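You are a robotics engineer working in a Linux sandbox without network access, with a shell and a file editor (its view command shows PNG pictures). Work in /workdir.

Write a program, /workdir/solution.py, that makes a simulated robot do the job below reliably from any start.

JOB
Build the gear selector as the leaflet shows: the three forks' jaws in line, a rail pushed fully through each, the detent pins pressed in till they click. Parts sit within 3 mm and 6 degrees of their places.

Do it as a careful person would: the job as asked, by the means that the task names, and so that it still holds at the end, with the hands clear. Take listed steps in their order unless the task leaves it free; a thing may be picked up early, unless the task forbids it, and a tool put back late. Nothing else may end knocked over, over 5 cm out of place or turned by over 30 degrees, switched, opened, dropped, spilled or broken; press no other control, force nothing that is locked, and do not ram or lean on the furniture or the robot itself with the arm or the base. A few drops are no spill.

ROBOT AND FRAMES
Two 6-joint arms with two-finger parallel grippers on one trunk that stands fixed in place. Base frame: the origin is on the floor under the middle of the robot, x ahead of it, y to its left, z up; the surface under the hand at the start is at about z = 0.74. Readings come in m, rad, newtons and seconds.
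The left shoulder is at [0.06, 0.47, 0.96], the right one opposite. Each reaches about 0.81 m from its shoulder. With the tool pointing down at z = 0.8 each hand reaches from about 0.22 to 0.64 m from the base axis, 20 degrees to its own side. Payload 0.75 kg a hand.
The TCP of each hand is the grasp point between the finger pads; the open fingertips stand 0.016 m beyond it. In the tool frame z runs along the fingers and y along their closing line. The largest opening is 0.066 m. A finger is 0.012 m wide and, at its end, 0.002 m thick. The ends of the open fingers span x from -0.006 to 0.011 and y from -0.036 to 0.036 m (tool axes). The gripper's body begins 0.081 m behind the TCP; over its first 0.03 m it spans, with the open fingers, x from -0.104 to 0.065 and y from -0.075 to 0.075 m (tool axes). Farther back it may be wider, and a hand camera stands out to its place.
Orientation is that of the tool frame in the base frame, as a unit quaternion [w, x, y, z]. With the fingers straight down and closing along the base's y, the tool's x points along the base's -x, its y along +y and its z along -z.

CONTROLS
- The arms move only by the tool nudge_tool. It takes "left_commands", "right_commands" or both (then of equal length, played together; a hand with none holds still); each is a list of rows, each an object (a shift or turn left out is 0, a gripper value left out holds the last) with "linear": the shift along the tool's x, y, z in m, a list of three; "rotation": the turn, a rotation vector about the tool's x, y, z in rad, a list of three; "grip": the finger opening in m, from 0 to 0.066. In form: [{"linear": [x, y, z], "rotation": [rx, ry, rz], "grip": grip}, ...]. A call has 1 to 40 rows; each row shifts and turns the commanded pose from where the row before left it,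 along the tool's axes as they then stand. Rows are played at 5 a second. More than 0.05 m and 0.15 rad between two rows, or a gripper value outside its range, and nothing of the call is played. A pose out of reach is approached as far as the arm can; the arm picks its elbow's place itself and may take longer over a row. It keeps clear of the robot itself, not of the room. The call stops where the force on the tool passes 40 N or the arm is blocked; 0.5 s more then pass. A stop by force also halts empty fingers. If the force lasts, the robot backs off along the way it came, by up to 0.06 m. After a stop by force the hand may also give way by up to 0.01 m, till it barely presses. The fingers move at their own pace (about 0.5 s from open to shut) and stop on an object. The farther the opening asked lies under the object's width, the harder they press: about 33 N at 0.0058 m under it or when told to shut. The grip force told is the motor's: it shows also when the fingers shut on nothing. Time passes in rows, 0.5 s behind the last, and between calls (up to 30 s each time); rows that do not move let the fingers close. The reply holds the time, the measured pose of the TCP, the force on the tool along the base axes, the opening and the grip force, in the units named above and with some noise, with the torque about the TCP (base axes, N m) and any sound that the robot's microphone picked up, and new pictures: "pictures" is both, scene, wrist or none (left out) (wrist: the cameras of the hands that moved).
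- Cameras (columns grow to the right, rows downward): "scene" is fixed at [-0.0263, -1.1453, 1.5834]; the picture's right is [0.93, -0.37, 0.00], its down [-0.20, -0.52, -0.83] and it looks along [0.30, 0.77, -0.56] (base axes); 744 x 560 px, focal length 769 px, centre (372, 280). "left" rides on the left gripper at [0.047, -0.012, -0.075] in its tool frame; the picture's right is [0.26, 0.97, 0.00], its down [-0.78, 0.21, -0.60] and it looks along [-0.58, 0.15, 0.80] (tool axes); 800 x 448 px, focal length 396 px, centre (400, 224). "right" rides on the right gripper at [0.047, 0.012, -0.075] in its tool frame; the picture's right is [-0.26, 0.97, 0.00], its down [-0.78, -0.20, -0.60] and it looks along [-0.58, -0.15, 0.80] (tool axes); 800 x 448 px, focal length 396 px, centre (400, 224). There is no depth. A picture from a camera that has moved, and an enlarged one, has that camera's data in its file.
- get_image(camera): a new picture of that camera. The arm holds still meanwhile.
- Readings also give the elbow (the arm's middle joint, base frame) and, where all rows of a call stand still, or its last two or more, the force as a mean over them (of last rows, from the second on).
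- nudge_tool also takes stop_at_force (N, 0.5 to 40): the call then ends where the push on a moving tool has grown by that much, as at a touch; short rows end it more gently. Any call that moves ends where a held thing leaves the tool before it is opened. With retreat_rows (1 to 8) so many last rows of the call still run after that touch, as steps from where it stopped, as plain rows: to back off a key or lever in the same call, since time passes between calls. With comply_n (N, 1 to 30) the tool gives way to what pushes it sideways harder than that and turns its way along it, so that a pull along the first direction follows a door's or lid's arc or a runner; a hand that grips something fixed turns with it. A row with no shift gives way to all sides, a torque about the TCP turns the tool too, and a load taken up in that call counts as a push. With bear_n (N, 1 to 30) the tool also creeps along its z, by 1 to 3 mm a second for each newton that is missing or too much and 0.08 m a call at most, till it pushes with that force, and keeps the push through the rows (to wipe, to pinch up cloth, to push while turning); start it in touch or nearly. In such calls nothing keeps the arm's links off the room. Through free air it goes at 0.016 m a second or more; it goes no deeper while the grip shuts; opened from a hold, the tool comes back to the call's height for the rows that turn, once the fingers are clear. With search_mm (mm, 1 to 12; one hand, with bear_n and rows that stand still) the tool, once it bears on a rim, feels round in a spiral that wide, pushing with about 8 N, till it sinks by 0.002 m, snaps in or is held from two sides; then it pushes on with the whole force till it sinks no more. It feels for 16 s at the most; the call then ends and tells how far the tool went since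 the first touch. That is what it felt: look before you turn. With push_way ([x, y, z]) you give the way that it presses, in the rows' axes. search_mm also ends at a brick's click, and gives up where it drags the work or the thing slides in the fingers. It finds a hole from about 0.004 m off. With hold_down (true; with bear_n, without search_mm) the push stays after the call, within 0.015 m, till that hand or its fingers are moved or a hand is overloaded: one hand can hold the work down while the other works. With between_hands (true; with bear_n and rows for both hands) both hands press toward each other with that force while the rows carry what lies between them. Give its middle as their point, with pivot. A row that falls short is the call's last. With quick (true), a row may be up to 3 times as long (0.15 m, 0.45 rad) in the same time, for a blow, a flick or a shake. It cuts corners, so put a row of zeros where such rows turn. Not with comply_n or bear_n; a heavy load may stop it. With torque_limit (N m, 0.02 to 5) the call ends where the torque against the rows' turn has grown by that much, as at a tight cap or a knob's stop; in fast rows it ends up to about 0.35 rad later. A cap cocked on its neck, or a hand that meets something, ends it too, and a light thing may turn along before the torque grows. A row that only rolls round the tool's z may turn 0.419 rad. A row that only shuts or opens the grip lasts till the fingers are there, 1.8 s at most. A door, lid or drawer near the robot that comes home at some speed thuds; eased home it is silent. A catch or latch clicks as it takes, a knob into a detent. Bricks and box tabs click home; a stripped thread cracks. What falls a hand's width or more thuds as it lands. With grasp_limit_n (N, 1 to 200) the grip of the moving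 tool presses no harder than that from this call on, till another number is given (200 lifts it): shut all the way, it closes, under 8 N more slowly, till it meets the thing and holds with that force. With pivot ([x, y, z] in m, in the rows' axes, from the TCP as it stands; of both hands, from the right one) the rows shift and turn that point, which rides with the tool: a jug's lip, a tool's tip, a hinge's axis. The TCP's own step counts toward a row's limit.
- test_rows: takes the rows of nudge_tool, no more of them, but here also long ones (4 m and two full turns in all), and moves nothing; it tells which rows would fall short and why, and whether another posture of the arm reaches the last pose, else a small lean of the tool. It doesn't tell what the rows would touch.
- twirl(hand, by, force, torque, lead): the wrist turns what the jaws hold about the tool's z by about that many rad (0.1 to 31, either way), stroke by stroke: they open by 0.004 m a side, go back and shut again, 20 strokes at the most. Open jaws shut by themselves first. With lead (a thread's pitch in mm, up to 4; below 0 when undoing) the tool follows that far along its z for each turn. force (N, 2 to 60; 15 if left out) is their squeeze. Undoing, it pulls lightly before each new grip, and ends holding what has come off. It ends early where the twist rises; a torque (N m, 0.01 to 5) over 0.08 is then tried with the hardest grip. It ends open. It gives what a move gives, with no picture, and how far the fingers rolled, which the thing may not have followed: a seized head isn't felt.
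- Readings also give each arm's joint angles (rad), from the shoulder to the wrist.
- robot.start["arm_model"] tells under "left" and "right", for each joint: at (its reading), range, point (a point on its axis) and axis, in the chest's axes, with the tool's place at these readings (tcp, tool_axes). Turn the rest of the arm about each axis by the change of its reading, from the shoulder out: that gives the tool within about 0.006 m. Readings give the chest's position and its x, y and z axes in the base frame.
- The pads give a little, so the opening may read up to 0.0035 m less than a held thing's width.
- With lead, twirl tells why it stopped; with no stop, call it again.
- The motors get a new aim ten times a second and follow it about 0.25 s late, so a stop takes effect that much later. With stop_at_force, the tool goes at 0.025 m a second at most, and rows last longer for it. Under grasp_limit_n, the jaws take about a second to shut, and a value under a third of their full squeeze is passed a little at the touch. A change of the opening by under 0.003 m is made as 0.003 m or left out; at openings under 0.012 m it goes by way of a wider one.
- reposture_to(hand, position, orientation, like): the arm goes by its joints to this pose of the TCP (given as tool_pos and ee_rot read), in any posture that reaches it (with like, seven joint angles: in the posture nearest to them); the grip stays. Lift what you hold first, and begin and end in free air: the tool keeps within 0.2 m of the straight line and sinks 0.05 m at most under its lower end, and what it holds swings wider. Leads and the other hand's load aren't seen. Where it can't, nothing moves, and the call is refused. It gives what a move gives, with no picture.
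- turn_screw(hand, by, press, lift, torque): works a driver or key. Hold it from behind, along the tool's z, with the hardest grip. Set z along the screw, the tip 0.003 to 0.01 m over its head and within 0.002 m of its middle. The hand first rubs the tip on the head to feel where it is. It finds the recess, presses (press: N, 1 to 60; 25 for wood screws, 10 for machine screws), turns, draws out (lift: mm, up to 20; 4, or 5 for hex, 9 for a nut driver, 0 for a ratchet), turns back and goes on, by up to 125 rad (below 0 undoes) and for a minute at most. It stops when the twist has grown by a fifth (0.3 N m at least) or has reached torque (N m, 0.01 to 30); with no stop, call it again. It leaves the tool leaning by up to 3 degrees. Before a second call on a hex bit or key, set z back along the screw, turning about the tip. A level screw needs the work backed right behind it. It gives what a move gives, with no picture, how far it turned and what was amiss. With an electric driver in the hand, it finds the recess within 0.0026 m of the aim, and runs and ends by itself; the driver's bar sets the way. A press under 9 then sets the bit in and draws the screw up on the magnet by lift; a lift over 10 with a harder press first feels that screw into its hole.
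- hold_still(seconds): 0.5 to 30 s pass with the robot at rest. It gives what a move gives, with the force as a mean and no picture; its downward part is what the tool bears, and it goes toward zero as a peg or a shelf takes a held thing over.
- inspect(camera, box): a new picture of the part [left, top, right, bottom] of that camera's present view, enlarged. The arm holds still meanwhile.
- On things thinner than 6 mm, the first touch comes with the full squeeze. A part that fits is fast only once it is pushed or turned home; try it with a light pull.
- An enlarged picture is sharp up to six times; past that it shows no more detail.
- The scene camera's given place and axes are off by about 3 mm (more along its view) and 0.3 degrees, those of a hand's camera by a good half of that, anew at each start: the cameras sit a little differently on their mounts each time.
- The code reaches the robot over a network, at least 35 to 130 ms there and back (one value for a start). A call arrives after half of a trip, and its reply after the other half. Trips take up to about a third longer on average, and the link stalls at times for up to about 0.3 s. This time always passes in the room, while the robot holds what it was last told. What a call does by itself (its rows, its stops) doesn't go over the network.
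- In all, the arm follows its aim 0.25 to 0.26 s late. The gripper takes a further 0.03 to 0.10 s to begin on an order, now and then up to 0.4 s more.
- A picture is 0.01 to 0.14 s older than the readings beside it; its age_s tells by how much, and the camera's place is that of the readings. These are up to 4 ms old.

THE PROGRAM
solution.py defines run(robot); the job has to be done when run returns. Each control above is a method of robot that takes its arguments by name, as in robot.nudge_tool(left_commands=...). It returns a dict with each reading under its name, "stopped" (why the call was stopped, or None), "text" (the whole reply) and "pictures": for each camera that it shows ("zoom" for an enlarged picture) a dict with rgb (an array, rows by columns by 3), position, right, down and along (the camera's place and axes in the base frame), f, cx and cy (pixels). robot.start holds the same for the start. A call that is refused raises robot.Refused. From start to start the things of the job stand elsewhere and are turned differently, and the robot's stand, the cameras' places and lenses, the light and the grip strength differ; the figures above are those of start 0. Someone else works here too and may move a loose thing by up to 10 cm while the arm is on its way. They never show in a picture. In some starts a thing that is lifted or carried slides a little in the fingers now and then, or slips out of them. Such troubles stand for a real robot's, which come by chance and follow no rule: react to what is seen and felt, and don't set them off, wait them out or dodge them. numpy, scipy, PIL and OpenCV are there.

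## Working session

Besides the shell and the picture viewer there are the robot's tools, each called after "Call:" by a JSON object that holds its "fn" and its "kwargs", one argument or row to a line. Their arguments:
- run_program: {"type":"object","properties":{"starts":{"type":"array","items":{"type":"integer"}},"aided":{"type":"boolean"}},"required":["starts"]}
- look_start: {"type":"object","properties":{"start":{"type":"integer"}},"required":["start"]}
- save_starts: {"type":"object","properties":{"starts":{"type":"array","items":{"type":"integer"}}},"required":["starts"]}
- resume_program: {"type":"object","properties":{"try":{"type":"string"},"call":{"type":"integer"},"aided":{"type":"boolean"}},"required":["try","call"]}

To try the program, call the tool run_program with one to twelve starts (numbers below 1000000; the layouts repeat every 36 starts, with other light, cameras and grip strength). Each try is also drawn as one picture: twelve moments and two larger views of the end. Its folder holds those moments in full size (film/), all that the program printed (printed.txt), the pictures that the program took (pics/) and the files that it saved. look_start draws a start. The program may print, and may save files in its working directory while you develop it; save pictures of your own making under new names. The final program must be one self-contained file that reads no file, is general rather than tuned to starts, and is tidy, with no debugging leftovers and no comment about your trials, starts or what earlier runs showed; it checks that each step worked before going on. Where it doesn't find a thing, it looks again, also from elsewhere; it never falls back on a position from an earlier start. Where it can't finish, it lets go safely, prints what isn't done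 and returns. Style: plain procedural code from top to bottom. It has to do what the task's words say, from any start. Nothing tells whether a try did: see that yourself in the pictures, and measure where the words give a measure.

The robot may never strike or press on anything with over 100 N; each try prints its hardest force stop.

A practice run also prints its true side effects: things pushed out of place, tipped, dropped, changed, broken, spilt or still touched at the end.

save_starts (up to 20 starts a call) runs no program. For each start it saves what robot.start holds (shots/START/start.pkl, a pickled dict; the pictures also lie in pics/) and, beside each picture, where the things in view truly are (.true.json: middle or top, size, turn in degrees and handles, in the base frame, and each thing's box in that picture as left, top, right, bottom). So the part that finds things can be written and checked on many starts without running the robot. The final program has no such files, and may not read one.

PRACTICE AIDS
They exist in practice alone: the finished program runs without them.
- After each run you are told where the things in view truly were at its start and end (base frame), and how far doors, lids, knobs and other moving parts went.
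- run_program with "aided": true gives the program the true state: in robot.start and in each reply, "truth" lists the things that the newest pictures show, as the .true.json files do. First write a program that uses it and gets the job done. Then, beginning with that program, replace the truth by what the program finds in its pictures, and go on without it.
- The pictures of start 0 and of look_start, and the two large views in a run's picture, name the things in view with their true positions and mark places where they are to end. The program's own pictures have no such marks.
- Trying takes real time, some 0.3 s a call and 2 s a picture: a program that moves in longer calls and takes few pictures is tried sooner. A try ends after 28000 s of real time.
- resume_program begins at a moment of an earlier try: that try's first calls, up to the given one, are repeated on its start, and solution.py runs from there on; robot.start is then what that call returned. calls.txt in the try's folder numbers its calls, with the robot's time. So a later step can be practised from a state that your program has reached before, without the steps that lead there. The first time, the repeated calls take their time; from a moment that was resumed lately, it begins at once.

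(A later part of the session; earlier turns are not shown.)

```bash
cd /workdir; cat src/40_motion.py src/50_paths.py
```

```text
# ------------------------------------------------------------------------------------------------ motion
# The joints lag behind their aims by a sag and by friction, which depends on the way they last moved. Each
# aim is set ahead by that lag; what error remains is trimmed out on the last stretch of a fine move.

LAG_BY_TORQUE = np.array([0, 3.25, 1.2, 10, 5, 10]) * 1e-3
LAG_MIDDLE = np.array([0, 1.0, 2.0, 0, 0, 0]) * 1e-3
FRICTION = np.array([2.6, 8.0, 6.0, 3.0, 3.0, 2.5]) * 1e-3
FRICTION_BY_TORQUE = np.array([0, 1.65, 0.3, 0, 0, 0]) * 1e-3
FULLY_OPEN = 66.0


def read_joints(reply, hand):
    """The joint readings, which come in coarse steps, refined by the tool's and the elbow's."""
    q = np.array(reply[hand + "_joint angles"])[JOINT_INDEX] * JOINT_SIGN[hand]
    frames = links(hand, q)
    twists, tool, elbow = joint_twists(frames), frames[-1][:3, 3], frames[2][:3, 3]
    turned = Rotation.from_quat(np.roll(reply[hand + "_ee_rot"], -1)) * Rotation.from_matrix(frames[-1][:3, :3]).inv()
    miss = np.r_[1000 * np.array(reply[hand + "_tool_pos"]) - tool, 1000 * np.array(reply[hand + "_elbow"]) - elbow,
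                 turned.as_rotvec(), np.zeros(6)]
    slopes = np.r_[twists[:3] + np.cross(twists[3:].T, tool).T, (twists[:3] + np.cross(twists[3:].T, elbow).T) * (1, 1, 0, 0, 0, 0),
                   twists[3:], np.eye(6)]
    weights = np.repeat([10, 3, 1200, 1600, 1600], 3)
    return q + np.linalg.lstsq(slopes * weights[:, None], miss * weights, rcond=None)[0]


def note(reply):
    """Takes in the readings of a reply."""
    for hand, arm in S.arm.items():
        arm.reading = read_joints(reply, hand)
        arm.opening, arm.force = 1000 * reply[hand + "_opening"], np.array(reply[hand + "_ft_force"])
        if arm.held is not None:
            arm.held.T = tool_pose(hand) @ inv(arm.held.grasp)
    heard = reply["text"].partition("heard:")[2]
    S.clicked = S.clicked or "snap" in heard or "click" in heard
    return reply


def gravity_torques(hand, q):
    frames = links(hand, q)
    lumps = ((frames[2][:3, 3], 0.80, 2), (frames[3][:3, 3], 0.78, 3), (frames[4][:3, 3], 0.38, 6))
    twists, torques = joint_twists(frames), np.zeros(6)
    for point, mass, joints in lumps:
        weight = -9.81e-3 * mass * Z
        torques[:joints] += (np.r_[weight, np.cross(point, weight)] @ twists)[:joints]
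    return torques


def lag(hand, reading, way):
    """Reading less aim for joints that have last moved this way (1 or -1, or 0 for slack ones)."""
    torques = gravity_torques(hand, reading)
    return LAG_MIDDLE + LAG_BY_TORQUE * torques - way * (FRICTION + FRICTION_BY_TORQUE * abs(torques))


def reposture(hand, reading):
    """Goes by the joints to a posture as it reads; this also makes the commanded pose known."""
    arm = S.arm[hand]
    T = links(hand, reading)[-1]
    like = np.insert(reading * JOINT_SIGN[hand], 2, 0.0)
    arm.way = np.sign(reading - arm.reading)
    note(S.robot.reposture_to(hand=hand, position=list(T[:3, 3] / 1000), like=list(like),
                              orientation=list(np.roll(Rotation.from_matrix(T[:3, :3]).as_quat(), 1))))
    arm.command, arm.aim, arm.planned, arm.trim, arm.synced = T, reading, arm.reading, np.eye(4), True


def rows_to(hand, aim, steady=False):
    """The rows that take the commanded pose on to a posture. The robot keeps four decimals of each.

    The arm follows small turns only in jerks, so a steady move leaves them out.
    """
    arm = S.arm[hand]
    step = to_twist(inv(arm.command) @ arm.trim @ links(hand, aim)[-1])
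    if (norm(step[:3]) > 48 or norm(step[3:]) > 0.14) and abs(aim - arm.aim).max() > 0.01:
        return rows_to(hand, (arm.aim + aim) / 2) + rows_to(hand, aim)
    step = np.r_[step[:3].round(1), step[3:].round(4) * (not steady or norm(step[3:]) > 0.009)]
    arm.command, arm.aim = arm.command @ from_twist(step), aim
    return [{"linear": list(step[:3] / 1000), "rotation": list(step[3:])}]


def follow(hand, path, grip=None, steady=False):
    """Moves through true postures, one a row."""
    arm, rows = S.arm[hand], []
    for reading in np.array(path) - S.errors[JOINT_ERRORS[hand]]:
        change = reading - arm.planned
        moving = (change * arm.way > 0) | (abs(change) > 0.002)
        way = np.where(moving, np.sign(change), arm.way)
        ahead = lag(hand, reading, way)
        if not rows and way[1] != arm.way[1]:
            rows += rows_to(hand, np.where(way != arm.way, arm.planned - ahead, arm.aim))
        rows += rows_to(hand, np.where(moving, reading - ahead, arm.aim), steady)
        arm.planned, arm.way = np.where(moving, reading, arm.planned), way
    if grip is not None:
        rows[0]["grip"] = grip / 1000
    play(hand, rows + [{}])


def play(hand, rows):
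    for k in range(0, len(rows), 40):
        reply = note(S.robot.nudge_tool(**{hand + "_commands": rows[k:k + 40]}))
        if reply["stopped"]:
            S.arm[hand].synced = False
            raise Trouble(f"the {hand} arm was stopped: {reply['stopped']}")


def joint_steps(hand, nodes, speed=28.0):
    """Postures along straight joint moves through nodes, so many mm a row, easing in and out."""
    fine = np.concatenate([np.linspace(a, b, 20, endpoint=False) for a, b in zip(nodes, nodes[1:])] + [nodes[-1:]])
    places = links(hand, fine)[-1][:, :3, 3]
    effort = np.maximum(norm(np.diff(places, axis=0), axis=1), 260 * norm(np.diff(fine, axis=0), axis=1))
    covered = np.r_[0, np.cumsum(effort + 1e-9)]
    count = int(covered[-1] / speed) + 3
    pace = np.minimum(1, np.minimum(np.arange(count) + 1, count - np.arange(count)) / 3)
    spots = np.cumsum(pace) / pace.sum() * covered[-1]
    return np.array([np.interp(spots, covered, column) for column in fine.T]).T


def straight_steps(hand, start, end, step=8.0):
    """Postures along the straight line between two world poses of the tool."""
    twist = to_twist(inv(start) @ end)
    count = int(max(norm(twist[:3]), 200 * norm(twist[3:])) / step) + 1
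    return posture_for(hand, np.array([start @ from_twist(twist * (k + 1) / count) for k in range(count)]))


def go_straight(hand, end, step=8.0, grip=None):
    if not S.arm[hand].synced:
        reposture(hand, S.arm[hand].reading)
    follow(hand, straight_steps(hand, tool_pose(hand), end, step), grip, steady=True)


def about(point, spin):
    """The turn by a rotation vector about a point."""
    return pose(point) @ from_twist(np.r_[NOTHING, spin]) @ pose(-point)


def steer(hand, advance, correction):
    """Moves the aim on by a small shift and a small correction, both in the world; the correction stays."""
    arm, before = S.arm[hand], S.arm[hand].reading
    arm.trim = inv(S.base) @ correction @ S.base @ arm.trim
    step = to_twist(inv(arm.command) @ inv(S.base) @ pose(advance) @ correction @ S.base @ arm.command)
    step = np.r_[step[:3].round(1), step[3:].round(4)]
    arm.command = arm.command @ from_twist(step)
    arm.aim = solve_joints(hand, inv(arm.trim) @ arm.command)
    play(hand, [{"linear": list(step[:3] / 1000), "rotation": list(step[3:])}, {}])
    arm.planned, arm.way = arm.reading, np.where(abs(arm.reading - before) > 0.0015, np.sign(arm.reading - before), arm.way)


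def creep(hand, end, way, key, step, lead, beyond=0.0, slack=0.0):
    """Steers a key point of the moving tool along the line that leads to a pose, and on beyond it.

    It ends early when the tool is held up and the aim has got ahead by the lead. Sideways errors within the
    slack are left to what guides the tool. Gives the distance that is left.
    """
    behind, patience = 0.0, 3
    while True:
        tool = tool_pose(hand)
        miss = carry(end, key) - carry(tool, key)
        left, spin = miss @ way, to_twist(end @ inv(tool))[3:]
        aside, there = miss - left * way, left < 0.3 - beyond
        if behind >= lead or (there and (slack or norm(aside) < 0.9 or not patience)):
            return left
        spin *= 0.8 * (norm(spin) > 0.008 and left > (25 if slack else 3 * step) and behind < step / 2)
        advance, patience = (0, patience - 1) if there else (min(step, max(left + beyond, 0.8)), patience)
        steer(hand, advance * way, pose(0.6 * max(norm(aside) - slack, 0) * unit(aside)) @ about(carry(tool, key), spin))
        behind = max(0.0, behind + advance - 1.5 * (carry(tool_pose(hand), key) - carry(tool, key)) @ way)


def stir(hand, way, key):
    """Wriggles a held part that has caught on a rim, under the push that it has, till it slips on."""
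    start, last = carry(tool_pose(hand), key), np.eye(4)
    across = along_z(NOTHING, way, X)
    for k in range(12):
        wriggle = pose(carry(across @ turn(2, 1.1 * k), (0.5 + 0.3 * k) * X)) @ about(start, (-1) ** k * min(0.02 + 0.005 * k, 0.04) * way)
        steer(hand, NOTHING, wriggle @ inv(last))
        last = wriggle
        if (carry(tool_pose(hand), key) - start) @ way > 1.5:
            break
    steer(hand, NOTHING, inv(last))


def lean_on(hand, key, force):
    """Moves the aim so that the soft joints press a key point of the tool down with a few newtons nearer to a force."""
    arm = S.arm[hand]
    frames = links(hand, arm.reading)
    more = np.clip(force * Z - arm.force, -6, 6) * (0.6, 0.6, 1) / 1000
    torques = np.r_[more, np.cross(carry(frames[-1], key), more)] @ joint_twists(frames)
    play(hand, rows_to(hand, arm.aim - LAG_BY_TORQUE * torques) + [{}])


def relax(hand):
    """Sets the aim to where the arm pushes on nothing."""
    arm = S.arm[hand]
    if not arm.synced:
        reposture(hand, arm.reading)
    arm.planned, arm.way, arm.trim = arm.reading, np.zeros(6), np.eye(4)
    note(S.robot.nudge_tool(**{hand + "_commands": rows_to(hand, arm.reading - lag(hand, arm.reading, 0)) + [{}]}))


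def set_grip(hand, opening):
    note(S.robot.nudge_tool(**{hand + "_commands": [{"grip": opening / 1000}, {}, {}]}))
    return S.arm[hand].opening


def picture_from(camera):
    note(S.robot.hold_still(seconds=0.5))
    return localise(make_view(camera, S.robot.get_image(camera=camera)["pictures"][camera]))


def enlarge(view, corners):
    """An enlarged part of what a camera shows, which has just given this view."""
    zoom = make_view(view.camera, S.robot.inspect(camera=view.camera, box=[int(c) for c in corners])["pictures"]["zoom"])
    zoom.T = view.T @ inv(view.told) @ zoom.told
    return zoom


def close_views(camera, part):
    """A camera's enlarged views of those details of a part that it should see."""
    view, model, views = picture_from(camera), MODELS[part.kind], []
    shown = shown_edges(model, part.T, view, np.concatenate([view.arms, all_screens(part)]))
    for middle, radius in model.details:
        pixel, depth = project(view, carry(part.T, middle))
        if depth < 25 or (norm(shown.points - middle, axis=1) < radius).sum() < 10:
            continue
        half = view.size * np.clip(radius * view.f / depth / view.size[1], 1 / 12, 1 / 2)
        low = np.clip(pixel - half, 0, view.size - 2 * half)
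        if half[1] < 0.4 * view.size[1]:
            views.append(enlarge(view, [*low, *(low + 2 * half)]))
        elif not any(view is other for other in views):
            views.append(view)
    return views


# ------------------------------------------------------------------------------------------------- paths

ROOM = np.concatenate([box(-500, 1500, -1500, 1500, 600, BENCH_HEIGHT), box(-500, 175, -700, 700, 600, 835),
                       box(900, 1100, -1500, 1500, 600, 2000)])
LEAFLET_GUESS = box(560, 900, -550, 550, BENCH_HEIGHT, BENCH_HEIGHT + 280)


def balls(boxes, margin):
    """Balls (x, y, z, radius) that fill boxes and reach a margin beyond them."""
    out = []
    for b in boxes:
        least = b[4].min()
        ranges = [np.linspace(least - half, half - least, int(np.ceil(half / least - 0.2))) for half in b[4]]
        out += [np.r_[b[3] + np.array(spot) @ b[:3], 1.15 * least + margin] for spot in product(*ranges)]
    return np.array(out)


HAND_BALLS = balls(HAND_BOXES, 5)
FOREARM_BALLS = balls(LINK_BOXES[2], 12)


@cache
def finger_balls(opening):
    """Points on the fingers' skin, each with the margin that it is to keep."""
    out = []
    for z in (16, 12, 8, 3, -3, -10, -18, -27, -36, -46, -58, -70):
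        x0, x1, inner, outer = finger_section(z)
        out += [(x, side * (opening / 2 + y), z, 1.0 + (16 - z) / 25)
                for x in np.linspace(x0, x1, 3 if z > -15 else 5) for y in (inner, outer) for side in (-1, 1)]
    return np.array(out)


def obstacles(hand, *ignored):
    """The boxes that a hand has to keep out of, the bench aside."""
    other = arm_boxes(OTHER[hand])
    other[:, 4] += 20
    own_base = carry_boxes(S.base @ pose(SHOULDER[hand]), LINK_BOXES[0])
    parts = [carry_boxes(part.T, MODELS[part.kind].boxes) for part in S.parts
             if not any(part is p for p in ignored + (S.arm[hand].held,))]
    return np.concatenate([FIXTURES.boxes, carry_boxes(S.base, ROOM[1:]), leaflet_boxes(), other, own_base] + parts)


AMPLE = 45.0


def room_for(frames, spheres, boxes):
    """How far balls given in each of these frames keep from the boxes; counted only till it is ample."""
    points = carry(frames, spheres[:, :3])
    reach = spheres[:, 3].max() + AMPLE
    low, high = points.min(1) - reach, points.max(1) + reach
    extent = (abs(boxes[:, :3]) * boxes[:, 4, :, None]).sum(1)
    near = ((boxes[:, 3] + extent > low[:, None]) & (boxes[:, 3] - extent < high[:, None])).all(2)
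    return np.array([min(AMPLE, (box_distance(p, boxes[n]) - spheres[:, 3]).min()) if n.any() else AMPLE
                     for p, n in zip(points, near)])


def clearance(hand, Q, opening, boxes, load=None):
    """The least spare room of the arm, and of the balls of its load, over some postures; below 0 is unsafe."""
    _, upper, fore, _, tool = (S.base @ T for T in links(hand, np.atleast_2d(Q)))
    checks = [(tool, finger_balls(opening)), (tool, HAND_BALLS), (fore, FOREARM_BALLS)] + ([] if load is None else [(tool, load)])
    least = AMPLE
    for frames, spheres in checks:
        least = min(least, room_for(frames, spheres, boxes).min())
        if least < -8:
            return least
    front = np.concatenate([HAND_BALLS[HAND_BALLS[:, 2] > -130]] + ([] if load is None else [load + (0, 0, 0, 12)]))
    for link, own in ((upper, LINK_BOXES[1]), (fore, LINK_BOXES[2])):
        if room_for(inv(link) @ tool, front, own).min() < 0:
            return min(least, -1.0)
    return least


def load_balls(kind, grasp):
    """The balls, in the tool frame, of a part that the tool holds at this pose in the part's frame."""
    return balls(carry_boxes(inv(grasp), MODELS[kind].boxes), 0)


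def lowest(hand, Q, load):
    """The height over the bench of the lowest point of the hand and its load."""
    spheres = np.concatenate([HAND_BALLS, [(3, 0, 16, 7)]] + ([] if load is None else [load]))
    return (carry(tool_pose(hand, np.atleast_2d(Q)), spheres[:, :3])[..., 2] - spheres[:, 3]).min(1)


def headroom():
    """How high the hands keep on their way: over any fork while one isn't known."""
    return 135.0 if missing("cranked fork", "straight fork") else 55.0


def find_route(hand, goal, opening):
    """Postures from the present one to the goal between which straight joint moves are free."""
    start, held = posture(hand), S.arm[hand].held
    boxes, load = obstacles(hand), None if held is None else load_balls(held.kind, held.grasp)
    ends = [(tool_pose(hand, q)[:3, 3], max(clearance(hand, q, opening, boxes, load), -5), lowest(hand, q, load)) for q in (start, goal)]
    nodes, random = [start, goal], np.random.default_rng(0)
    for q, rise in product((start, goal, (start + goal) / 2), (50, 110, 190)):
        nodes += [posture_for(hand, shift(z=rise) @ tool_pose(hand, q)), posture_for(hand, tool_pose(hand, q) @ shift(z=-rise)),
                  q - np.array([0, rise / 450, 0, 0, 0, 0])]
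    nodes.append(READY * (JOINT_SIGN[hand][0], 1, 1, 1, 1, 1))
    verdicts = {}

    def free(i, j):
        if (i, j) not in verdicts:
            Q = joint_steps(hand, [nodes[i], nodes[j]], 14.0)
            places = tool_pose(hand, Q)[:, :3, 3]
            wanted, height = np.full(len(Q), margin), np.full(len(Q), headroom())
            for place, room, low in ends:
                wanted = np.minimum(wanted, room - 2 + 0.2 * np.maximum(norm(places - place, axis=1) - 10, 0))
                height = np.minimum(height, low - 3 + 0.3 * norm(places - place, axis=1))
            order = np.argsort(abs(np.arange(len(Q)) - len(Q) / 2))
            verdicts[i, j] = ((lowest(hand, Q, load) >= height).all()
                              and all(clearance(hand, Q[k], opening, boxes, load) >= wanted[k] for k in order))
        return verdicts[i, j]

    for margin in (38.0, 28.0, 28.0, 18.0, 18.0, 10.0):
        nodes = nodes[:2] + [q for q in nodes[2:] if in_range(hand, q) and clearance(hand, q, opening, boxes, load) > 12]
        verdicts.clear()
        queue, reached = [(0.0, 0.0, [0])], set()
        while queue:
            _, cost, route = heapq.heappop(queue)
            if route[-1] in reached or (len(route) > 1 and not free(route[-2], route[-1])):
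                continue
            if route[-1] == 1:
                return [nodes[k] for k in route]
            reached.add(route[-1])
            for k in set(range(len(nodes))) - reached:
                further = cost + joint_distance(nodes[route[-1]], nodes[k]) + 0.1
                heapq.heappush(queue, (further + joint_distance(nodes[k], goal), further, route + [k]))
        nodes += [start + random.random() * (goal - start) + random.normal((0, -0.3, 0, 0, 0, 0), 0.35) for _ in range(20)]
    raise Trouble(f"no free way for the {hand} arm")


READY = np.array([0.2, -0.4, 1.9, 0, 1.3, 0])


def joint_distance(a, b):
    return norm((a - b) * (1.5, 1.5, 1.2, 0.6, 0.6, 0.4), axis=-1)


def travel(hand, goal, grip=None):
    """Goes to a true posture through free air."""
    arm = S.arm[hand]
    if not arm.synced:
        reposture(hand, arm.reading)
    route = find_route(hand, goal, round(max(arm.opening, grip or 0)))
    arm.trim = np.eye(4)
    follow(hand, joint_steps(hand, route), grip)
    if abs(posture(hand) - goal).max() > 0.06:
        reposture(hand, goal - S.errors[JOINT_ERRORS[hand]])


def park(hand):
    goal = S.arm[hand].parked + S.errors[JOINT_ERRORS[hand]]
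    if joint_distance(posture(hand), goal) > 0.3:
        travel(hand, goal)


def park_both():
    """Parks the arms in whichever order their ways are free."""
    with suppress(Trouble):
        park("left")
    park("right")
    park("left")


def blocked_for(hand, points):
    """Which points, given in the frame of a hand's camera, are out of its picture or behind its open fingers."""
    picture = S.robot.start["pictures"][hand]
    grid = np.stack(np.meshgrid(np.arange(-1, 1.01, 0.04), np.arange(-0.6, 0.61, 0.04), [1.0], indexing="ij"), -1)[:, :, 0]
    fingers = finger_boxes(FULLY_OPEN)
    fingers[:, 4] += 4
    blocked = hidden(carry(S.mount[hand], 200 * grid.reshape(-1, 3)), S.mount[hand][:3, 3], fingers).reshape(grid.shape[:2])
    blocked |= (abs(grid[..., :2]) * picture["f"] > np.array([picture["cx"], picture["cy"]]) - 25).any(-1)
    cells = np.clip((points[..., :2] / np.maximum(points[..., 2:], 1) - grid[0, 0, :2]) / 0.04 + 0.5, 0, np.array(blocked.shape) - 1).astype(int)
    return blocked[cells[..., 0], cells[..., 1]]


def find_viewpoint(hand, points, distance, wish, shun, keep_off, but):
    """A posture in which the hand's camera sees the points, from near the wished side and across the shunned line."""
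    slants, bearings = np.array([(0, 0)] + list(product(np.arange(18, 73, 18) * DEG, np.arange(16) * 22.5 * DEG))).T
    rays = pose(points.mean(0)) @ turn(2, bearings) @ turn(1, np.pi + slants) @ shift(z=-distance)
    screens = np.concatenate([arm_boxes(OTHER[hand]), all_screens(but)])
    unseen = np.array([hidden(points + 3 * unit(eye - points), eye, screens) for eye in rays[:, :3, 3]])
    aims = np.concatenate([turn(2, np.arange(18) * 20 * DEG) @ turn(0, tilt * DEG) for tilt in (-9, -19)])
    cameras = rays[:, None] @ aims
    unseen = (unseen[:, None] | blocked_for(hand, carry(inv(cameras), points))).mean(-1)
    Q = posture_for(hand, cameras @ inv(S.mount[hand]))
    costs = (3 * norm(rays[:, :3, 2] + unit(wish), axis=1) * norm(wish) + 4 * (rays[:, :3, 2] @ shun) ** 2)[:, None] + 8 * unseen
    costs += joint_distance(Q, READY * (0, 1, 1, 1, 1, 1) + Q * (1, 0, 0, 0, 0, 0)) + 0.3 * joint_distance(Q, posture(hand))
    useful = in_range(hand, Q) & (unseen < 0.75)
    boxes = np.concatenate([obstacles(hand), *keep_off])
    for q in Q[useful][np.argsort(costs[useful])]:
        if lowest(hand, q, None) > headroom() and clearance(hand, q, FULLY_OPEN, boxes) > 32:
            return q
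    return None


def look_at(hand, points, distance, wish=NOTHING, shun=NOTHING, keep_off=(), but=None):
    """Brings the empty hand's camera to bear on some points, and tells whether it could."""
    for farther in (1, 1.35):
        goal = find_viewpoint(hand, np.atleast_2d(points).astype(float), farther * distance, np.asarray(wish, float), shun, keep_off, but)
        if goal is not None:
            travel(hand, goal, FULLY_OPEN)
            return True
    return False
```

```bash
cd /workdir; cat src/70_plan.py
```

```text
# ---------------------------------------------------------------------------------------------- planning
# A grasp is the tool's pose in a part's frame. A station is a pose at which a part is taken or let go,
# with the way along which it arrives there and the length of that straight run.

HOVER, LIFT = 60.0, 40.0


def make_grasps(kind):
    """The ways to hold a part. Short is how far before its home a part so held has to be let go; with more
    than 100 mm a grasp serves only to shift the part on the bench.
    """
    grasps = []

    def add(contact, approach, closing, pad, width, cost, short=0.0):
        for side in (1, -1):
            T = along_z(contact, approach, side * closing) @ shift(-3, 0, -pad)
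            hand = np.concatenate([HAND_BOXES, finger_boxes(width + 3.5)])
            if box_distance(carry(inv(T), MODELS[kind].edges[:, 0]), hand).min() > 0:
                grasps.append(Record(T=T, width=width, cost=cost, short=short))

    def add_round(z, tilt, depth, width, cost, short, skew=0, aside=0):
        across, along = np.cos(tilt * DEG), np.sin(tilt * DEG)
        pad = 16 - (4 if abs(tilt) > 50 else max(3.0, (depth - 6.5 * abs(along)) / across))
        askew = turn(0, skew * DEG)[:3, :3]
        add(z * Z + aside * Y, askew @ (across, 0, along), askew @ Y, pad, width, cost, short)

    if kind == "pin":
        for tilt in (-45, -30, -15, 0, 15, 25, 35, 45, 60, 75, 90):
            add_round(HEAD_LENGTH / 2, tilt, 7.2, 18, 0, 7.5)
        for tilt in range(-45, 46, 15):
            add_round(HEAD_LENGTH / 2, tilt, 4.5, 18, 2.0, np.inf)
            add_round(PIN_LENGTH / 2, tilt, 7.2, PIN_LENGTH, 2.5, np.inf, 90)
            for aside in (-3, 3) if abs(tilt) <= 15 else ():
                add_round(PIN_LENGTH / 2, tilt, 5.5, PIN_LENGTH, 3.5, np.inf, 90, aside)
            for skew in (-25, 25):
                add_round(HEAD_LENGTH / 2 - 1, tilt, 7.2, 21, 2.5, np.inf, skew)
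    elif kind == "rail":
        for tilt in range(-45, 46, 15):
            add_round(10, tilt, 7.0, 18, 3.0, 0.0)
            for z, cost in ((48, 0.8), (70, 0), (95, 0.8), (125, 2.0), (160, 3.0), (180, 4.0)):
                add_round(z, tilt, 5.5, 12, cost, z - 3.0)
                if abs(tilt) <= 15 and z in (48, 95, 160):
                    add_round(z, tilt, 3.5, 12, cost + 3, np.inf)
    else:
        stem = shift(0.5, 0, 32) @ turn(1, 30 * DEG) if kind == "cranked fork" else shift(z=32)
        for tilt in np.arange(-120, 121, 15) * DEG:
            add(carry(stem, 19 * Z), (-np.sin(tilt), 0, -np.cos(tilt)), Y, 7, 10, 0)
        for tilt, x in product(np.arange(-75, 76, 15) * DEG, (4.5,) if kind == "cranked fork" else (33.5,)):
            add((x, 0, 102), (0, np.sin(tilt), -np.cos(tilt)), X, 7, 10.6, 0.5)
            add((x, 0, 102), (np.sin(tilt), 0, -np.cos(tilt)), Y, 7, 12, 0.5 + x / 15)
        for tilt, side in product(np.arange(45, 136, 15) * DEG, (1, -1)):
            approach = np.array([0, side * np.sin(tilt), -np.cos(tilt)])
            add(carry(stem, 13 * Z), stem[:3, :3] @ approach, stem[:3, 0], 10, 22, 1.5)
            add(19 * Z, approach, X, 10, 32, 1.5)
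    return grasps


GRASPS = {kind: make_grasps(kind) for kind in MODELS}


def like_poses(kind, T):
    """The poses in which a part looks the same as at T."""
    if MODELS[kind].round:
        return along_z(T[:3, 3], T[:3, 2], np.cross(Z, T[:3, 2]) + 1e-6 * Y) @ turn(2, np.arange(48) * 7.5 * DEG)
    return T @ turn(2, np.array([0, np.pi] if kind == "straight fork" else [0]))


def resting(kind, T):
    return Record(kind=kind, T=T, way=-Z, run=LIFT, home=False)


HAND_CORNERS = np.array([b[3] + (b[4] + 5) * signs for b in HAND_BOXES[:3] for signs in product((-1, 1), repeat=3)])


def strain(hand, paths, opening):
    """A cost for each path of tool poses; it grows near the joints' limits and is infinite beyond them."""
    tips = [(x, side * (opening / 2 + 3), 16) for x in (-3, 9.5) for side in (-1, 1)]
    heights = paths[..., 0, 2, :3] @ np.r_[HAND_CORNERS, tips].T + paths[..., 0, 2, 3:]
    upright = (heights.min(-1) > 0.3) & (paths[..., 0, 2, 2] < -0.12)
    readings = posture_for(hand, paths[upright]) - S.errors[JOINT_ERRORS[hand]]
    spare = np.minimum(readings - JOINT_LOW, JOINT_HIGH - readings).min(1)
    possible = (spare.min(1) > 0.04) & (abs(np.diff(readings, axis=1)) < 0.6).all((1, 2))
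    costs = np.full(upright.shape, np.inf)
    costs[upright] = np.where(possible, 8 * (np.maximum(0.45 - spare, 0) ** 2).sum(1) + 1 + paths[upright][:, 0, 2, 2], np.inf)
    return costs


def crowding(hand, path, opening, boxes):
    """A cost for the tightness of a path of tool poses; infinite if it would touch something."""
    Q = posture_for(hand, path)
    room = -1 if clearance(hand, Q[:1], opening, boxes) < 0 else clearance(hand, Q, opening, boxes)
    return np.inf if room < 0 else 6 * np.exp(-room / 2.5)


def backing(tools, distance=HOVER):
    """For each tool pose, the path straight back from it."""
    return tools[..., None, :, :] @ np.array([shift(z=-d) for d in distance * np.array([0, 0.15, 0.35, 0.65, 1])])


def best_hold(hand, grasp, station, part, spares):
    """The best way for a hand with this grasp to serve a station, or None. Spares are openings beyond the width."""
    short = grasp.short if station.home else 0
    if short > 100:
        return None
    poses = pose(-short * station.way) @ like_poses(station.kind, station.T)
    tools = poses @ grasp.T
    steps = np.linspace(0, station.run - short, 4 + int(station.run / 40))
    loaded, empty = np.array([pose(-s * station.way) for s in steps]) @ tools[:, None], backing(tools)
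    costs = (strain(hand, loaded, grasp.width) + strain(hand, empty, grasp.width + min(spares))) / 2
    best, boxes = None, obstacles(hand, part) if costs.min() < np.inf else None
    for k in np.argsort(costs):
        if costs[k] >= (np.inf if best is None else best.cost - 0.5):
            break
        cost = costs[k] + crowding(hand, loaded[k], grasp.width, boxes)
        if cost < np.inf and load_is_free(loaded[k], load_balls(station.kind, grasp.T), boxes, part):
            around = np.concatenate([boxes, carry_boxes(poses[k], MODELS[station.kind].boxes)] if not MODELS[station.kind].round else [boxes])
            tightness, spare = min((crowding(hand, empty[k], grasp.width + spare, around) + 6 / spare, spare) for spare in spares
                                   if strain(hand, empty[k:k + 1], grasp.width + spare)[0] < np.inf)
            if cost + tightness < (np.inf if best is None else best.cost):
                best = Record(hand=hand, grasp=grasp, T=poses[k], opening=grasp.width + spare, cost=cost + tightness)
    return best


def load_is_free(path, load, boxes, part):
    """Whether a load ends this path in the open, and meets no loose part after its first stretch."""
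    loose = [carry_boxes(p.T, MODELS[p.kind].boxes) for p in S.parts if p is not part and not p.done]
    return room_for(path[-1:], load, boxes).min() > 2 and (not loose or room_for(path[1:], load, np.concatenate(loose)).min() > -2)


TAKING, LEAVING = (18, 9, 5), (10, 6)


def holds_at(station, part, spares, only=None):
    """For each hand and grasp that can serve a station, its best hold."""
    keys = only if only is not None else product(HANDS, range(len(GRASPS[station.kind])))
    found = {(hand, k): best_hold(hand, GRASPS[station.kind][k], station, part, spares) for hand, k in keys}
    return {key: hold for key, hold in found.items() if hold is not None}


def takes_of(part):
    return holds_at(resting(part.kind, part.T), part, TAKING)


def cheapest(choices):
    return min((choice for choice in choices if choice is not None), key=lambda choice: choice.cost, default=None)


def join(takes, leaves, station, part):
    """The cheapest move of a part to a station that uses one grasp from start to end, or None."""
    return cheapest(Record(part=part, take=takes[key], leave=leaves[key], station=station,
                           cost=takes[key].cost + leaves[key].cost + takes[key].grasp.cost) for key in takes if key in leaves)


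def bench_stations(part):
    """Free places on the bench for a part, each with a cost for being tight or far from the housing."""
    kind, model = part.kind, MODELS[part.kind]
    if model.round:
        attitudes = [along_z(9 * Z, (1, 0, -0.0145 * (kind == "rail")), Y)]
    else:
        attitudes = [np.eye(4)]
        if part.T[2, 2] < 0.9 and S.arm["left"].held is S.arm["right"].held is None:
            attitudes.append(shift(z=-carry(part.T, model.edges[:, 0])[:, 2].min()) @ part.T)
    boxes = np.concatenate([obstacles("left", part), obstacles("right", part)])
    stations, random = [], np.random.default_rng(len(S.fixes))
    outline = np.r_[model.boxes[:, 3], model.edges[::40, 0]]
    for _ in range(2000):
        T = attitudes[random.integers(len(attitudes))]
        spot = carry(S.base, np.array([random.uniform(270, 580), random.uniform(-430, 430), BENCH_HEIGHT])) * (1, 1, 0)
        T = pose(spot) @ turn(2, random.uniform(0, 2 * np.pi)) @ pose(-carry(T, model.middle) * (1, 1, 0)) @ T
        room = box_distance(carry(T, outline), boxes).min()
        if room > 22 and on_bench(carry(T, outline) - 35 * S.base[:3, 0]).all():
            stations.append(resting(kind, T))
            stations[-1].cost = norm(spot) / 250 + max(60 - room, 0) / 20
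    return sorted(stations, key=lambda station: station.cost)


@contextmanager
def imagining(parts):
    """Lets the planning work on another state of the bench for a while."""
    real, S.parts = S.parts, parts
    try:
        yield
    finally:
        S.parts = real


def plan_relay(part, takes, leaves, later):
    """A move to a spot on the bench from which, with the parts as they stand later, one of the leaves can follow."""
    stations = bench_stations(part) if takes and leaves else []
    if not stations:
        return None
    poses = np.array([like_poses(part.kind, station.T) for station in stations])[:, :, None]

    def estimates(holds):
        return np.array([strain(hold.hand, poses @ hold.grasp.T, hold.grasp.width + 10).min(1) + hold.cost + hold.grasp.cost
                         for hold in holds.values()]).T

    def handiest(holds, costs):
        return [list(holds)[k] for k in np.argsort(costs)[:5] if costs[k] < np.inf]

    there, onward, moves = estimates(takes), estimates(leaves), []
    for k in np.argsort(there.min(1) + onward.min(1) + [station.cost for station in stations])[:150]:
        first = join(takes, holds_at(stations[k], part, LEAVING[:1], handiest(takes, there[k])), stations[k], part)
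        with imagining(later):
            second = first and join(holds_at(stations[k], part, TAKING[:1], handiest(leaves, onward[k])), leaves, stations[k], part)
        if second:
            first.cost += second.cost
            moves.append(first)
        if len(moves) == 4:
            break
    return cheapest(moves)


def loose_parts(*kinds):
    return [part for part in S.parts if part.kind in (kinds or MODELS) and not part.done]


def plan_move(place):
    """The next move that brings a loose part towards a place, straight there or by way of the bench; or None."""
    options = [(part, takes_of(part)) for part in loose_parts(place.kind)]
    leaves = holds_at(place, None, LEAVING)
    move = cheapest(join(takes, leaves, place, part) for part, takes in options)
    if move is None or move.cost > min(hold.cost for hold in leaves.values()) + 4:
        move = cheapest([move] + [plan_relay(part, takes, leaves, S.parts) for part, takes in options if not part.relayed or move is None])
    return move


def foreseen(part):
    """The last place of a part's kind, and the parts as they will stand by its turn."""
    last = max(k for k, place in enumerate(PLACES) if place.kind == part.kind)
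    return PLACES[last], [Record(kind=place.kind, T=place.T, done=True) for place in PLACES[:last]] + [part]


def plan_shift(part, takes):
    """A move that puts a part where it will be easy to take when its turn comes, or None."""
    place, later = foreseen(part)
    with imagining(later):
        leaves = holds_at(place, None, LEAVING)
    return plan_relay(part, takes, leaves, later)


def next_move(place):
    """The move to make for a place. A part that would be shut in later, or that is in the way, is moved first."""
    for part in loose_parts("rail", "pin"):
        if part.handy or part.relayed:
            continue
        with imagining(foreseen(part)[1]):
            later = min((hold.cost + hold.grasp.cost for hold in takes_of(part).values()), default=np.inf)
        part.handy = later < 8
        takes = {} if part.handy else {key: hold for key, hold in takes_of(part).items() if hold.cost + hold.grasp.cost < later - 3}
        if takes:
            direct = join(takes, holds_at(place, None, LEAVING), place, part) if part.kind == place.kind else None
            move = direct or plan_shift(part, takes)
            if move is not None:
                return move
    move = plan_move(place)
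    for blocker in loose_parts():
        if move is None and any(part is not blocker and norm(middle_of(part) - middle_of(blocker)) < 300 for part in loose_parts(place.kind)):
            with imagining([part for part in S.parts if part is not blocker]):
                freed = plan_move(place)
            move = freed and plan_shift(blocker, takes_of(blocker))
    if move is None:
        raise Trouble(f"no way to bring a {place.kind} to its place")
    return move


def make_places():
    """The parts' homes in the leaflet's order."""
    forks = [Record(kind=kind, T=shift(lane, row, FLOOR) @ turn(2, yaw), way=-Z, run=32.0) for kind, lane, row, yaw
             in zip(("cranked fork", "straight fork", "cranked fork"), LANES, POCKET_ROWS, (0, 0, np.pi))]
    rails = [Record(kind="rail", T=along_z((lane, WALL_FACE - KNOB_LENGTH, BORE_HEIGHT), Y, -X), way=Y, run=225.0) for lane in LANES[::-1]]
    pins = [Record(kind="pin", T=along_z((lane, PIN_ROW, BRIDGE_TOP + HEAD_LENGTH), -Z, Y), way=-Z, run=38.0) for lane in LANES[::-1]]
    for place in forks + rails + pins:
        place.home = True
    return forks + rails + pins
```

```bash
cd /workdir; cat src/80_steps.py src/90_run.py
```

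```text
# -------------------------------------------------------------------------------------------- close looks

LEAST_FIT = 0.22


def offset(A, B):
    """How far apart two poses are, in mm and in degrees."""
    twist = to_twist(inv(A) @ B)
    return norm(twist[:3]), norm(twist[3:]) / DEG


def forget(part):
    S.parts = [p for p in S.parts if p is not part]
    S.last_seen = middle_of(part)


def doubt_about(part, information):
    """The largest error at either end of a part that some information leaves, and its direction."""
    model, covariance = MODELS[part.kind], inv(information + believe(3, 3, 3, 4, 4, 4))
    slopes = [np.c_[np.eye(3), np.cross(point, np.eye(3))] for point in (model.key, 2 * model.middle - model.key)]
    doubts, ways = max((np.linalg.eigh(J @ covariance @ J.T) for J in slopes), key=lambda pair: pair[0][-1])
    return np.sqrt(doubts[-1]), part.T[:3, :3] @ ways[:, -1]


def look_close(hand, part, shun, keep_off=()):
    """An empty hand's enlarged views of a part, from across the shunned line."""
    edges = MODELS[part.kind].edges
    points = carry(part.T, edges[np.linspace(0, len(edges) - 1, 14).astype(int), 0])
    distance = 170 + np.ptp(points, axis=0).max() / 2
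    return close_views(hand, part) if look_at(hand, points, distance, shun=shun, keep_off=keep_off, but=part) else []


def refit(part, views, newest, belief):
    """Fits a resting part anew; forgets it if the views, or so many of the newest, don't show it there."""
    starts = [part.T]
    if part.kind == "pin" and part.done:
        starts += [shift(z=BRIDGE_TOP + HEAD_LENGTH + proud - part.T[2, 3]) @ part.T for proud in (0, 3, 6)]
    elif part.kind == "pin" and not part.exact:
        other = best_guess(guesses_for_pin(middle_of(part)), middle_of(part), views, part)
        starts += [] if other is None else [along_z(other.T[:3, 3], other.T[:3, 2], part.T[:3, 1])]
    result = max((fit_part(part.kind, T, views, belief, part) for T in starts), key=lambda r: r.quality)
    found, sought = result.found[len(views) - newest:].sum(), result.sought[len(views) - newest:].sum()
    if (result.count > 12 and result.quality < LEAST_FIT) or (sought > 12 and found < LEAST_FIT * sought):
        forget(part)
        raise Trouble(f"the {part.kind} isn't where it was")
    part.T = result.T
    return result


def examine(part):
    """Finds exactly how a resting part lies, with the scene camera and as many looks by hand as that takes."""
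    part.exact, part.plain = False, 0
    park_both()
    views, shun = close_views("scene", part), unit(middle_of(part) - S.scene.T[:3, 3])
    hand = nearer_hand(middle_of(part))
    for _ in range(3):
        fresh = look_close(hand, part, shun)
        if not fresh:
            park(hand)
            hand = OTHER[hand]
            continue
        views += fresh
        doubt, shun = doubt_about(part, refit(part, views, len(fresh), believe(3, 3, 3, 4, 4, 4)).information)
        if doubt < 0.4:
            break
    part.exact = True


def measure_held(hand, hold):
    """Finds how the held part sits in the fingers, with as many views as that takes."""
    part = S.arm[hand].held
    keep_off = [arm_boxes(hand, q) for q in posture_for(hand, backing(hold.T @ part.grasp))[::2]]
    into_tool = adjoint(inv(part.grasp))
    belief = into_tool.T @ believe(4, 0.8, 4, 1.5, 8, 1.5) @ into_tool
    views = close_views(hand, part) + close_views("scene", part)
    for looks in range(4):
        tool = tool_pose(hand)
        for view in views:
            view.T = tool @ inv(tool_pose(hand, view.readings[hand] + S.errors[JOINT_ERRORS[hand]])) @ view.T
            view.readings[hand] = S.arm[hand].reading
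        result = fit_part(part.kind, part.T, views, belief, part)
        if looks and result.quality < GOOD_FIT:
            slid = [tool @ shift(3 + x, 0, 9 + z) @ turn(1, a * DEG) @ shift(-3, 0, -9) @ inv(part.grasp)
                    for x, z, a in product((-8, 0, 8), (-8, 0, 8), range(-40, 41, 4))]
            best = sorted((rough_fit(part.kind, T, views) for T in slid), key=lambda entry: -entry[0])[:4]
            result = max([result] + [fit_part(part.kind, T, views, belief, part) for _, _, T in best], key=lambda r: r.quality)
        if result.quality > GOOD_FIT or (looks == 3 and result.quality > LEAST_FIT):
            part.T, part.grasp = result.T, inv(result.T) @ tool
        doubt, shun = doubt_about(part, belief + result.information)
        if looks == 3 or (looks and result.quality > GOOD_FIT and doubt < 0.35):
            break
        views += look_close(OTHER[hand], part, shun, keep_off)
    if result.quality < LEAST_FIT:
        raise Trouble(f"can't see how the {part.kind} sits in the fingers")


# ------------------------------------------------------------------------------------------------- steps

SEATED = {"cranked fork": 2.5, "straight fork": 2.5, "rail": 1.5, "pin": 2.0}
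ENTRY = {"cranked fork": 8.0, "straight fork": 8.0, "rail": RAIL_LENGTH - KNOB_LENGTH, "pin": PIN_LENGTH - HEAD_LENGTH}


def withdraw(hand):
    """Takes a hand out of a tight spot, the way it came in."""
    arm = S.arm[hand]
    if arm.way_out is not None:
        way_out, arm.way_out = arm.way_out, None
        go_straight(hand, way_out, 6.0)


def take_hold(part, hold):
    """Brings the open fingers round a part, with a last look on the way, and shuts them on it."""
    hand, arm, grasp = hold.hand, S.arm[hold.hand], hold.grasp.T
    park(OTHER[hand])
    part.T, part.plain = hold.T, 0
    travel(hand, posture_for(hand, part.T @ grasp @ shift(z=-HOVER)), hold.opening)
    views = close_views(hand, part)
    refit(part, views, len(views), believe(1.2, 1.2, 1.2, 1.5, 1.5, 1.5))
    part.exact, end = False, part.T @ grasp
    distance, angle = offset(hold.T @ grasp, end)
    if distance > 3.5 or angle > 6:
        raise Trouble(f"the {part.kind} lies otherwise than planned")
    arm.way_out = end @ shift(z=-HOVER)
    go_straight(hand, end @ shift(z=-36))
    if creep(hand, end, end[:3, 2], 8 * Z, 4.0, 7.0) > 2.5:
        raise Trouble(f"something is in the way to the {part.kind}")
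    if not -4.5 < set_grip(hand, 0) - hold.grasp.width < 1.5:
        set_grip(hand, hold.opening)
        raise Trouble(f"the fingers didn't close well on the {part.kind}")
    part.grasp, arm.held = grasp, part


def check_hold(hand):
    arm = S.arm[hand]
    if arm.held is not None and arm.opening < 2:
        part, arm.held = arm.held, None
        forget(part)
        raise Trouble(f"the {part.kind} has slipped out of the fingers")


def let_go(hand, opening):
    arm = S.arm[hand]
    relax(hand)
    set_grip(hand, opening)
    arm.held, arm.way_out = None, tool_pose(hand) @ shift(z=-HOVER)
    withdraw(hand)


def feed_in(hand, hold, station, start):
    """Moves the held part along its station's way, from so far before its end. Gives the distance left."""
    part, way = S.arm[hand].held, station.way
    short = hold.grasp.short if station.home else 0
    end, key = hold.T @ part.grasp, carry(inv(part.grasp), MODELS[part.kind].key)
    entry = ENTRY[part.kind] - short if station.home else 0
    for out in (start, start - 6):
        go_straight(hand, pose(-out * way) @ end)
    if start > entry + 9:
        creep(hand, pose(-(entry + 2.5) * way) @ end, way, key, 3.0 if station.home else 5.0, 9.0)
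    step, lead = 2.0, 5.0
    if part.kind == "rail" and station.home:
        step, lead, key = 5.0, 9.0, carry(inv(part.grasp), (short + KNOB_LENGTH + 15) * Z)
    left = creep(hand, end, way, key, step, lead, 0 if short else 3.0, 0.8)
    if left > SEATED[part.kind] and station.home and part.kind != "rail":
        stir(hand, way, key)
        left = creep(hand, end, way, key, step, lead / 2, 0 if short else 3.0, 0.8)
    check_hold(hand)
    return left


def set_down(hold, station):
    """Carries the held part to a station, feeds it in and lets it go."""
    hand, arm = hold.hand, S.arm[hold.hand]
    part, start = arm.held, station.run - (hold.grasp.short if station.home else 0)
    part.relayed = not station.home
    travel(hand, posture_for(hand, pose(-start * station.way) @ hold.T @ part.grasp))
    for _ in range(4):
        arm.way_out = pose(-start * station.way) @ hold.T @ part.grasp
        check_hold(hand)
        if station.home or part.kind != "pin":
            measure_held(hand, hold)
        distance, angle = offset(hold.grasp.T, part.grasp)
        if distance > 3.5 or angle > 7:
            withdraw(hand)
            hold = best_hold(hand, grasp_now(part, hold.grasp), station, part, LEAVING)
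            if hold is None:
                raise Trouble(f"the {part.kind} has slid too far in the fingers")
            return set_down(hold, station)
        out = (hold.T[:3, 3] - part.T[:3, 3]) @ station.way
        left = feed_in(hand, hold, station, start if out > start - 10 else out)
        if left < (2.5 if station.home else 6):
            let_go(hand, hold.opening)
            part.done = station.home
            return examine(part)
        go_straight(hand, pose(-(min(left + 26, start) - left) * station.way) @ tool_pose(hand), 6.0)
    raise Trouble(f"the {part.kind} doesn't go in")


def grasp_now(part, planned):
    """The grasp that a held part has come to be held in."""
    slid = part.grasp[2, 3] - planned.T[2, 3]
    return Record(T=part.grasp, width=planned.width, cost=0, short=planned.short + slid * (part.kind == "rail" and planned.short > 0))


def make_move(move):
    hand = move.take.hand
    take_hold(move.part, move.take)
    S.arm[hand].way_out, S.arm[hand].planned_grasp = shift(z=LIFT) @ tool_pose(hand), move.take.grasp
    withdraw(hand)
    check_hold(hand)
    set_down(move.leave, move.station)


def push_rail(part, place):
    """Takes a rail that is partly in by its knob and pushes it on till the knob meets the wall."""
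    knob = [(hand, k) for hand in HANDS for k, grasp in enumerate(GRASPS["rail"]) if grasp.short == 0]
    hold = min(holds_at(place, part, LEAVING, knob).values(), key=lambda hold: hold.cost, default=None)
    if hold is None:
        raise Trouble("no way to take a rail by its knob")
    hand = hold.hand
    take_hold(part, Record(hand=hand, grasp=hold.grasp, opening=hold.grasp.width + TAKING[0],
                           T=along_z(part.T[:3, 3], part.T[:3, 2], hold.T[:3, 1])))
    try:
        for _ in range(4):
            measure_held(hand, hold)
            left = feed_in(hand, hold, place, (place.T[:3, 3] - part.T[:3, 3]) @ Y)
            if left < SEATED["rail"]:
                break
            go_straight(hand, shift(y=-22) @ tool_pose(hand), 6.0)
    finally:
        let_go(hand, hold.opening)
    examine(part)


def press_pin(part, place):
    """Presses a pin that stands in its hole with the shut fingertips till it clicks."""
    leans = [(0, 0)] + list(product((10 * DEG, 20 * DEG), np.arange(8) * 45 * DEG))
    tools = np.array([pose(place.T[:3, 3]) @ turn(2, bearing) @ turn(1, np.pi + lean) @ turn(2, roll) @ shift(-3, 0, -16)
                      for (lean, bearing), roll in product(leans, np.arange(12) * 30 * DEG)])
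    paths = np.array([shift(z=rise) for rise in (0, 10, 25, 45)]) @ tools[:, None]
    options = sorted((cost + 20 * (1 + path[0, 2, 2]), hand, k) for hand in HANDS
                     for k, (cost, path) in enumerate(zip(strain(hand, paths, 0), paths)) if cost < np.inf)
    cost, hand, k = min(((cost + crowding(hand, paths[k], 0, obstacles(hand, part)), hand, k) for cost, hand, k in options[:60]),
                        default=(np.inf, None, None))
    if cost == np.inf:
        raise Trouble("no way to press a pin")
    arm, top = S.arm[hand], part.T[2, 3] - place.T[2, 3]
    park(OTHER[hand])
    travel(hand, posture_for(hand, paths[k, -1]), 0)
    picture_from(hand)
    arm.way_out = paths[k, -1]
    go_straight(hand, shift(z=top + 24) @ tools[k])
    creep(hand, shift(z=top + 2.5) @ tools[k], -Z, 16 * Z, 3.0, 9.0)
    creep(hand, shift(z=top) @ tools[k], -Z, 16 * Z, 2.0, 3.0, 1.0, 0.8)
    touching, hard, S.clicked = arm.aim, 0, False
    for _ in range(24):
        lean_on(hand, 16 * Z, 36)
        hard += arm.force[2] > 33
        if S.clicked or hard == 4:
            break
    play(hand, rows_to(hand, (arm.aim + touching) / 2) + rows_to(hand, touching) + [{}])
    withdraw(hand)
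    examine(part)


# --------------------------------------------------------------------------------------------------- job

def begin(robot):
    S.__dict__.clear()
    S.robot, S.base, S.errors, S.parts, S.leaflet, S.mount, S.white = robot, None, np.zeros(36), [], None, {}, {}
    S.arm, S.last_seen, S.clicked = {hand: Record(held=None, way_out=None) for hand in HANDS}, None, False
    note(robot.start)
    for hand in HANDS:
        S.mount[hand] = inv(links(hand, S.arm[hand].reading)[-1]) @ told_pose(robot.start["pictures"][hand])


def choose_parking(hand):
    """The folded posture that hides least of the bench from the scene camera."""
    eye = 1000 * np.array(S.robot.start["pictures"]["scene"]["position"])
    spots = np.array([(x, y, BENCH_HEIGHT) for x in range(260, 700, 50) for y in range(-400, 401, 50)], float)
    outward = np.sign(SHOULDER[hand][1])

    def hides(q):
        frames = links(hand, q)
        boxes = [carry_boxes(T, b) for T, b in zip(frames[1:3] + frames[4:], LINK_BOXES[1:] + (HAND_BOXES,))]
        return hidden(spots, eye, np.concatenate(boxes)).mean() + 0.02 * abs(q[0] - outward * 0.5)

    return min((np.array([outward * waist, -1.0, 2.35, 0, 1.2, 0]) for waist in (-1.2, -0.8, 0.1, 0.5, 0.9, 1.3)), key=hides)


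def get_bearings():
    """Folds the arms away, finds the housing, and calibrates both arms on it."""
    for hand in HANDS:
        S.arm[hand].parked = choose_parking(hand)
        reposture(hand, S.arm[hand].parked)
    S.scene = find_housing(S.robot.get_image(camera="scene")["pictures"]["scene"])
    S.leaflet = find_leaflet([S.scene])
    views = [S.scene]
    for hand in HANDS:
        side = np.array([1, np.sign(SHOULDER[hand][1]), 1])
        for target, wish, distance in (((0, 30, 30), (-0.5, 0.5, 1), 400), ((0, 0, 30), (-0.9, 0.1, 1), 330), ((0, 40, 30), (0.1, 1, 1), 300),
                                       ((30, 200, 0), (-0.3, 0.1, 1), 330), ((0, 0, 30), (-0.1, 0, 1), 280), ((0, 0, 30), (-0.8, 0.9, 1), 280)):
            if look_at(hand, side * target, distance, 2 * unit(side * wish)):
                views.append(picture_from(hand))
        park(hand)
    S.fixes = []
    for view in views:
        view.T = predict_camera(view)[0]
        localise(view, keep=True)
    calibrate()
    balance_white(views)
    return views


def survey(views):
    """Looks over the bench, more and more closely, till all the parts are known."""
    views, tried = views + scene_tiles(), []
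    if S.last_seen is not None:
        hand, spot = nearer_hand(S.last_seen), S.last_seen * (1, 1, 0)
        for wish in (Z - 0.6 * X, Z + 0.7 * Y, Z - 0.7 * Y):
            if look_at(hand, spot, 320, wish):
                views.append(picture_from(hand))
    S.last_seen = None
    detect_parts(views)
    while missing() and len(tried) < 16:
        more = look_where_unseen(views, tried) + look_where_unseen(views, tried)
        if not more:
            break
        views += more
        detect_parts(views)
    park_both()


def check_bench():
    """Examines anew any part that the scene camera shows less plainly than it did the last time."""
    views = scene_tiles()
    for part in list(S.parts):
        result = fit_part(part.kind, part.T, views, believe(0.5, 0.5, 0.5, 0.5, 0.5, 0.5), part, (1.0, 0.8))
        was, part.plain = part.plain, result.quality
        if result.count > 15 and result.quality < 0.6 * was:
            examine(part)


def shortfall(part, place):
    """How far a part still has to go along its way into a place, or None if it isn't on that way."""
    if part.kind != place.kind:
        return None
    model = MODELS[part.kind]
    gap = place.T[:3, 3] - part.T[:3, 3]
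    if model.round:
        mouth = carry(inv(part.T), carry(place.T, model.key) - ENTRY[part.kind] * place.way)
        entered = norm(mouth[:2]) < 4.5 and 0 < mouth[2] < model.key[2] - 2 and part.T[:3, 2] @ place.way > 0.93
    else:
        entered = norm(gap) < 2.5 and min(offset(T, place.T)[1] for T in like_poses(part.kind, part.T)) < 4
    return gap @ place.way if entered else None


def open_places():
    """The places that aren't filled yet, in the leaflet's order, each with the part that is on its way in."""
    found = []
    for part in S.parts:
        part.done = any(shortfall(part, place) is not None for place in PLACES)
    for place in PLACES:
        part = next((part for part in S.parts if shortfall(part, place) is not None), None)
        if part is None or shortfall(part, place) > SEATED[place.kind]:
            found.append((place, part))
    return found


PLACES = make_places()


def work_on(place, part):
    """Does the next thing that a place needs."""
    if part is not None:
        (push_rail if place.kind == "rail" else press_pin)(part, place)
        return
    move = next_move(place)
    if not move.part.exact:
        before = move.part.T = move.take.T
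        examine(move.part)
        distance, angle = offset(before, move.part.T)
        if distance > 1.2 or angle > 2.5:
            return
        move.take.T = move.part.T
    make_move(move)


def tidy_up():
    """Gets both hands into the open, empty and parked; a part still held is laid on the bench."""
    for hand in HANDS:
        withdraw(hand)
    for hand in HANDS:
        check_hold(hand)
        part = S.arm[hand].held
        if part is not None:
            park(OTHER[hand])
            grasp = grasp_now(part, S.arm[hand].planned_grasp)
            holds = ((best_hold(hand, grasp, station, part, LEAVING), station) for station in bench_stations(part))
            hold, station = next((pair for pair in holds if pair[0] is not None), (None, None))
            if hold is None:
                raise Trouble(f"no place to lay the {part.kind} down")
            set_down(hold, station)
    park_both()


def assemble():
    troubles = 0
    while troubles < 8:
        try:
            tidy_up()
            check_bench()
            if S.last_seen is not None:
                survey([])
            to_do = open_places()
            if not to_do:
                break
            work_on(*to_do[0])
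        except (Trouble, S.robot.Refused) as trouble:
            print("trouble:", trouble)
            troubles += 1
    print("left to do:", [place.kind for place, _ in open_places()])


def run(robot):
    begin(robot)
    survey(get_bearings())
    assemble()
```

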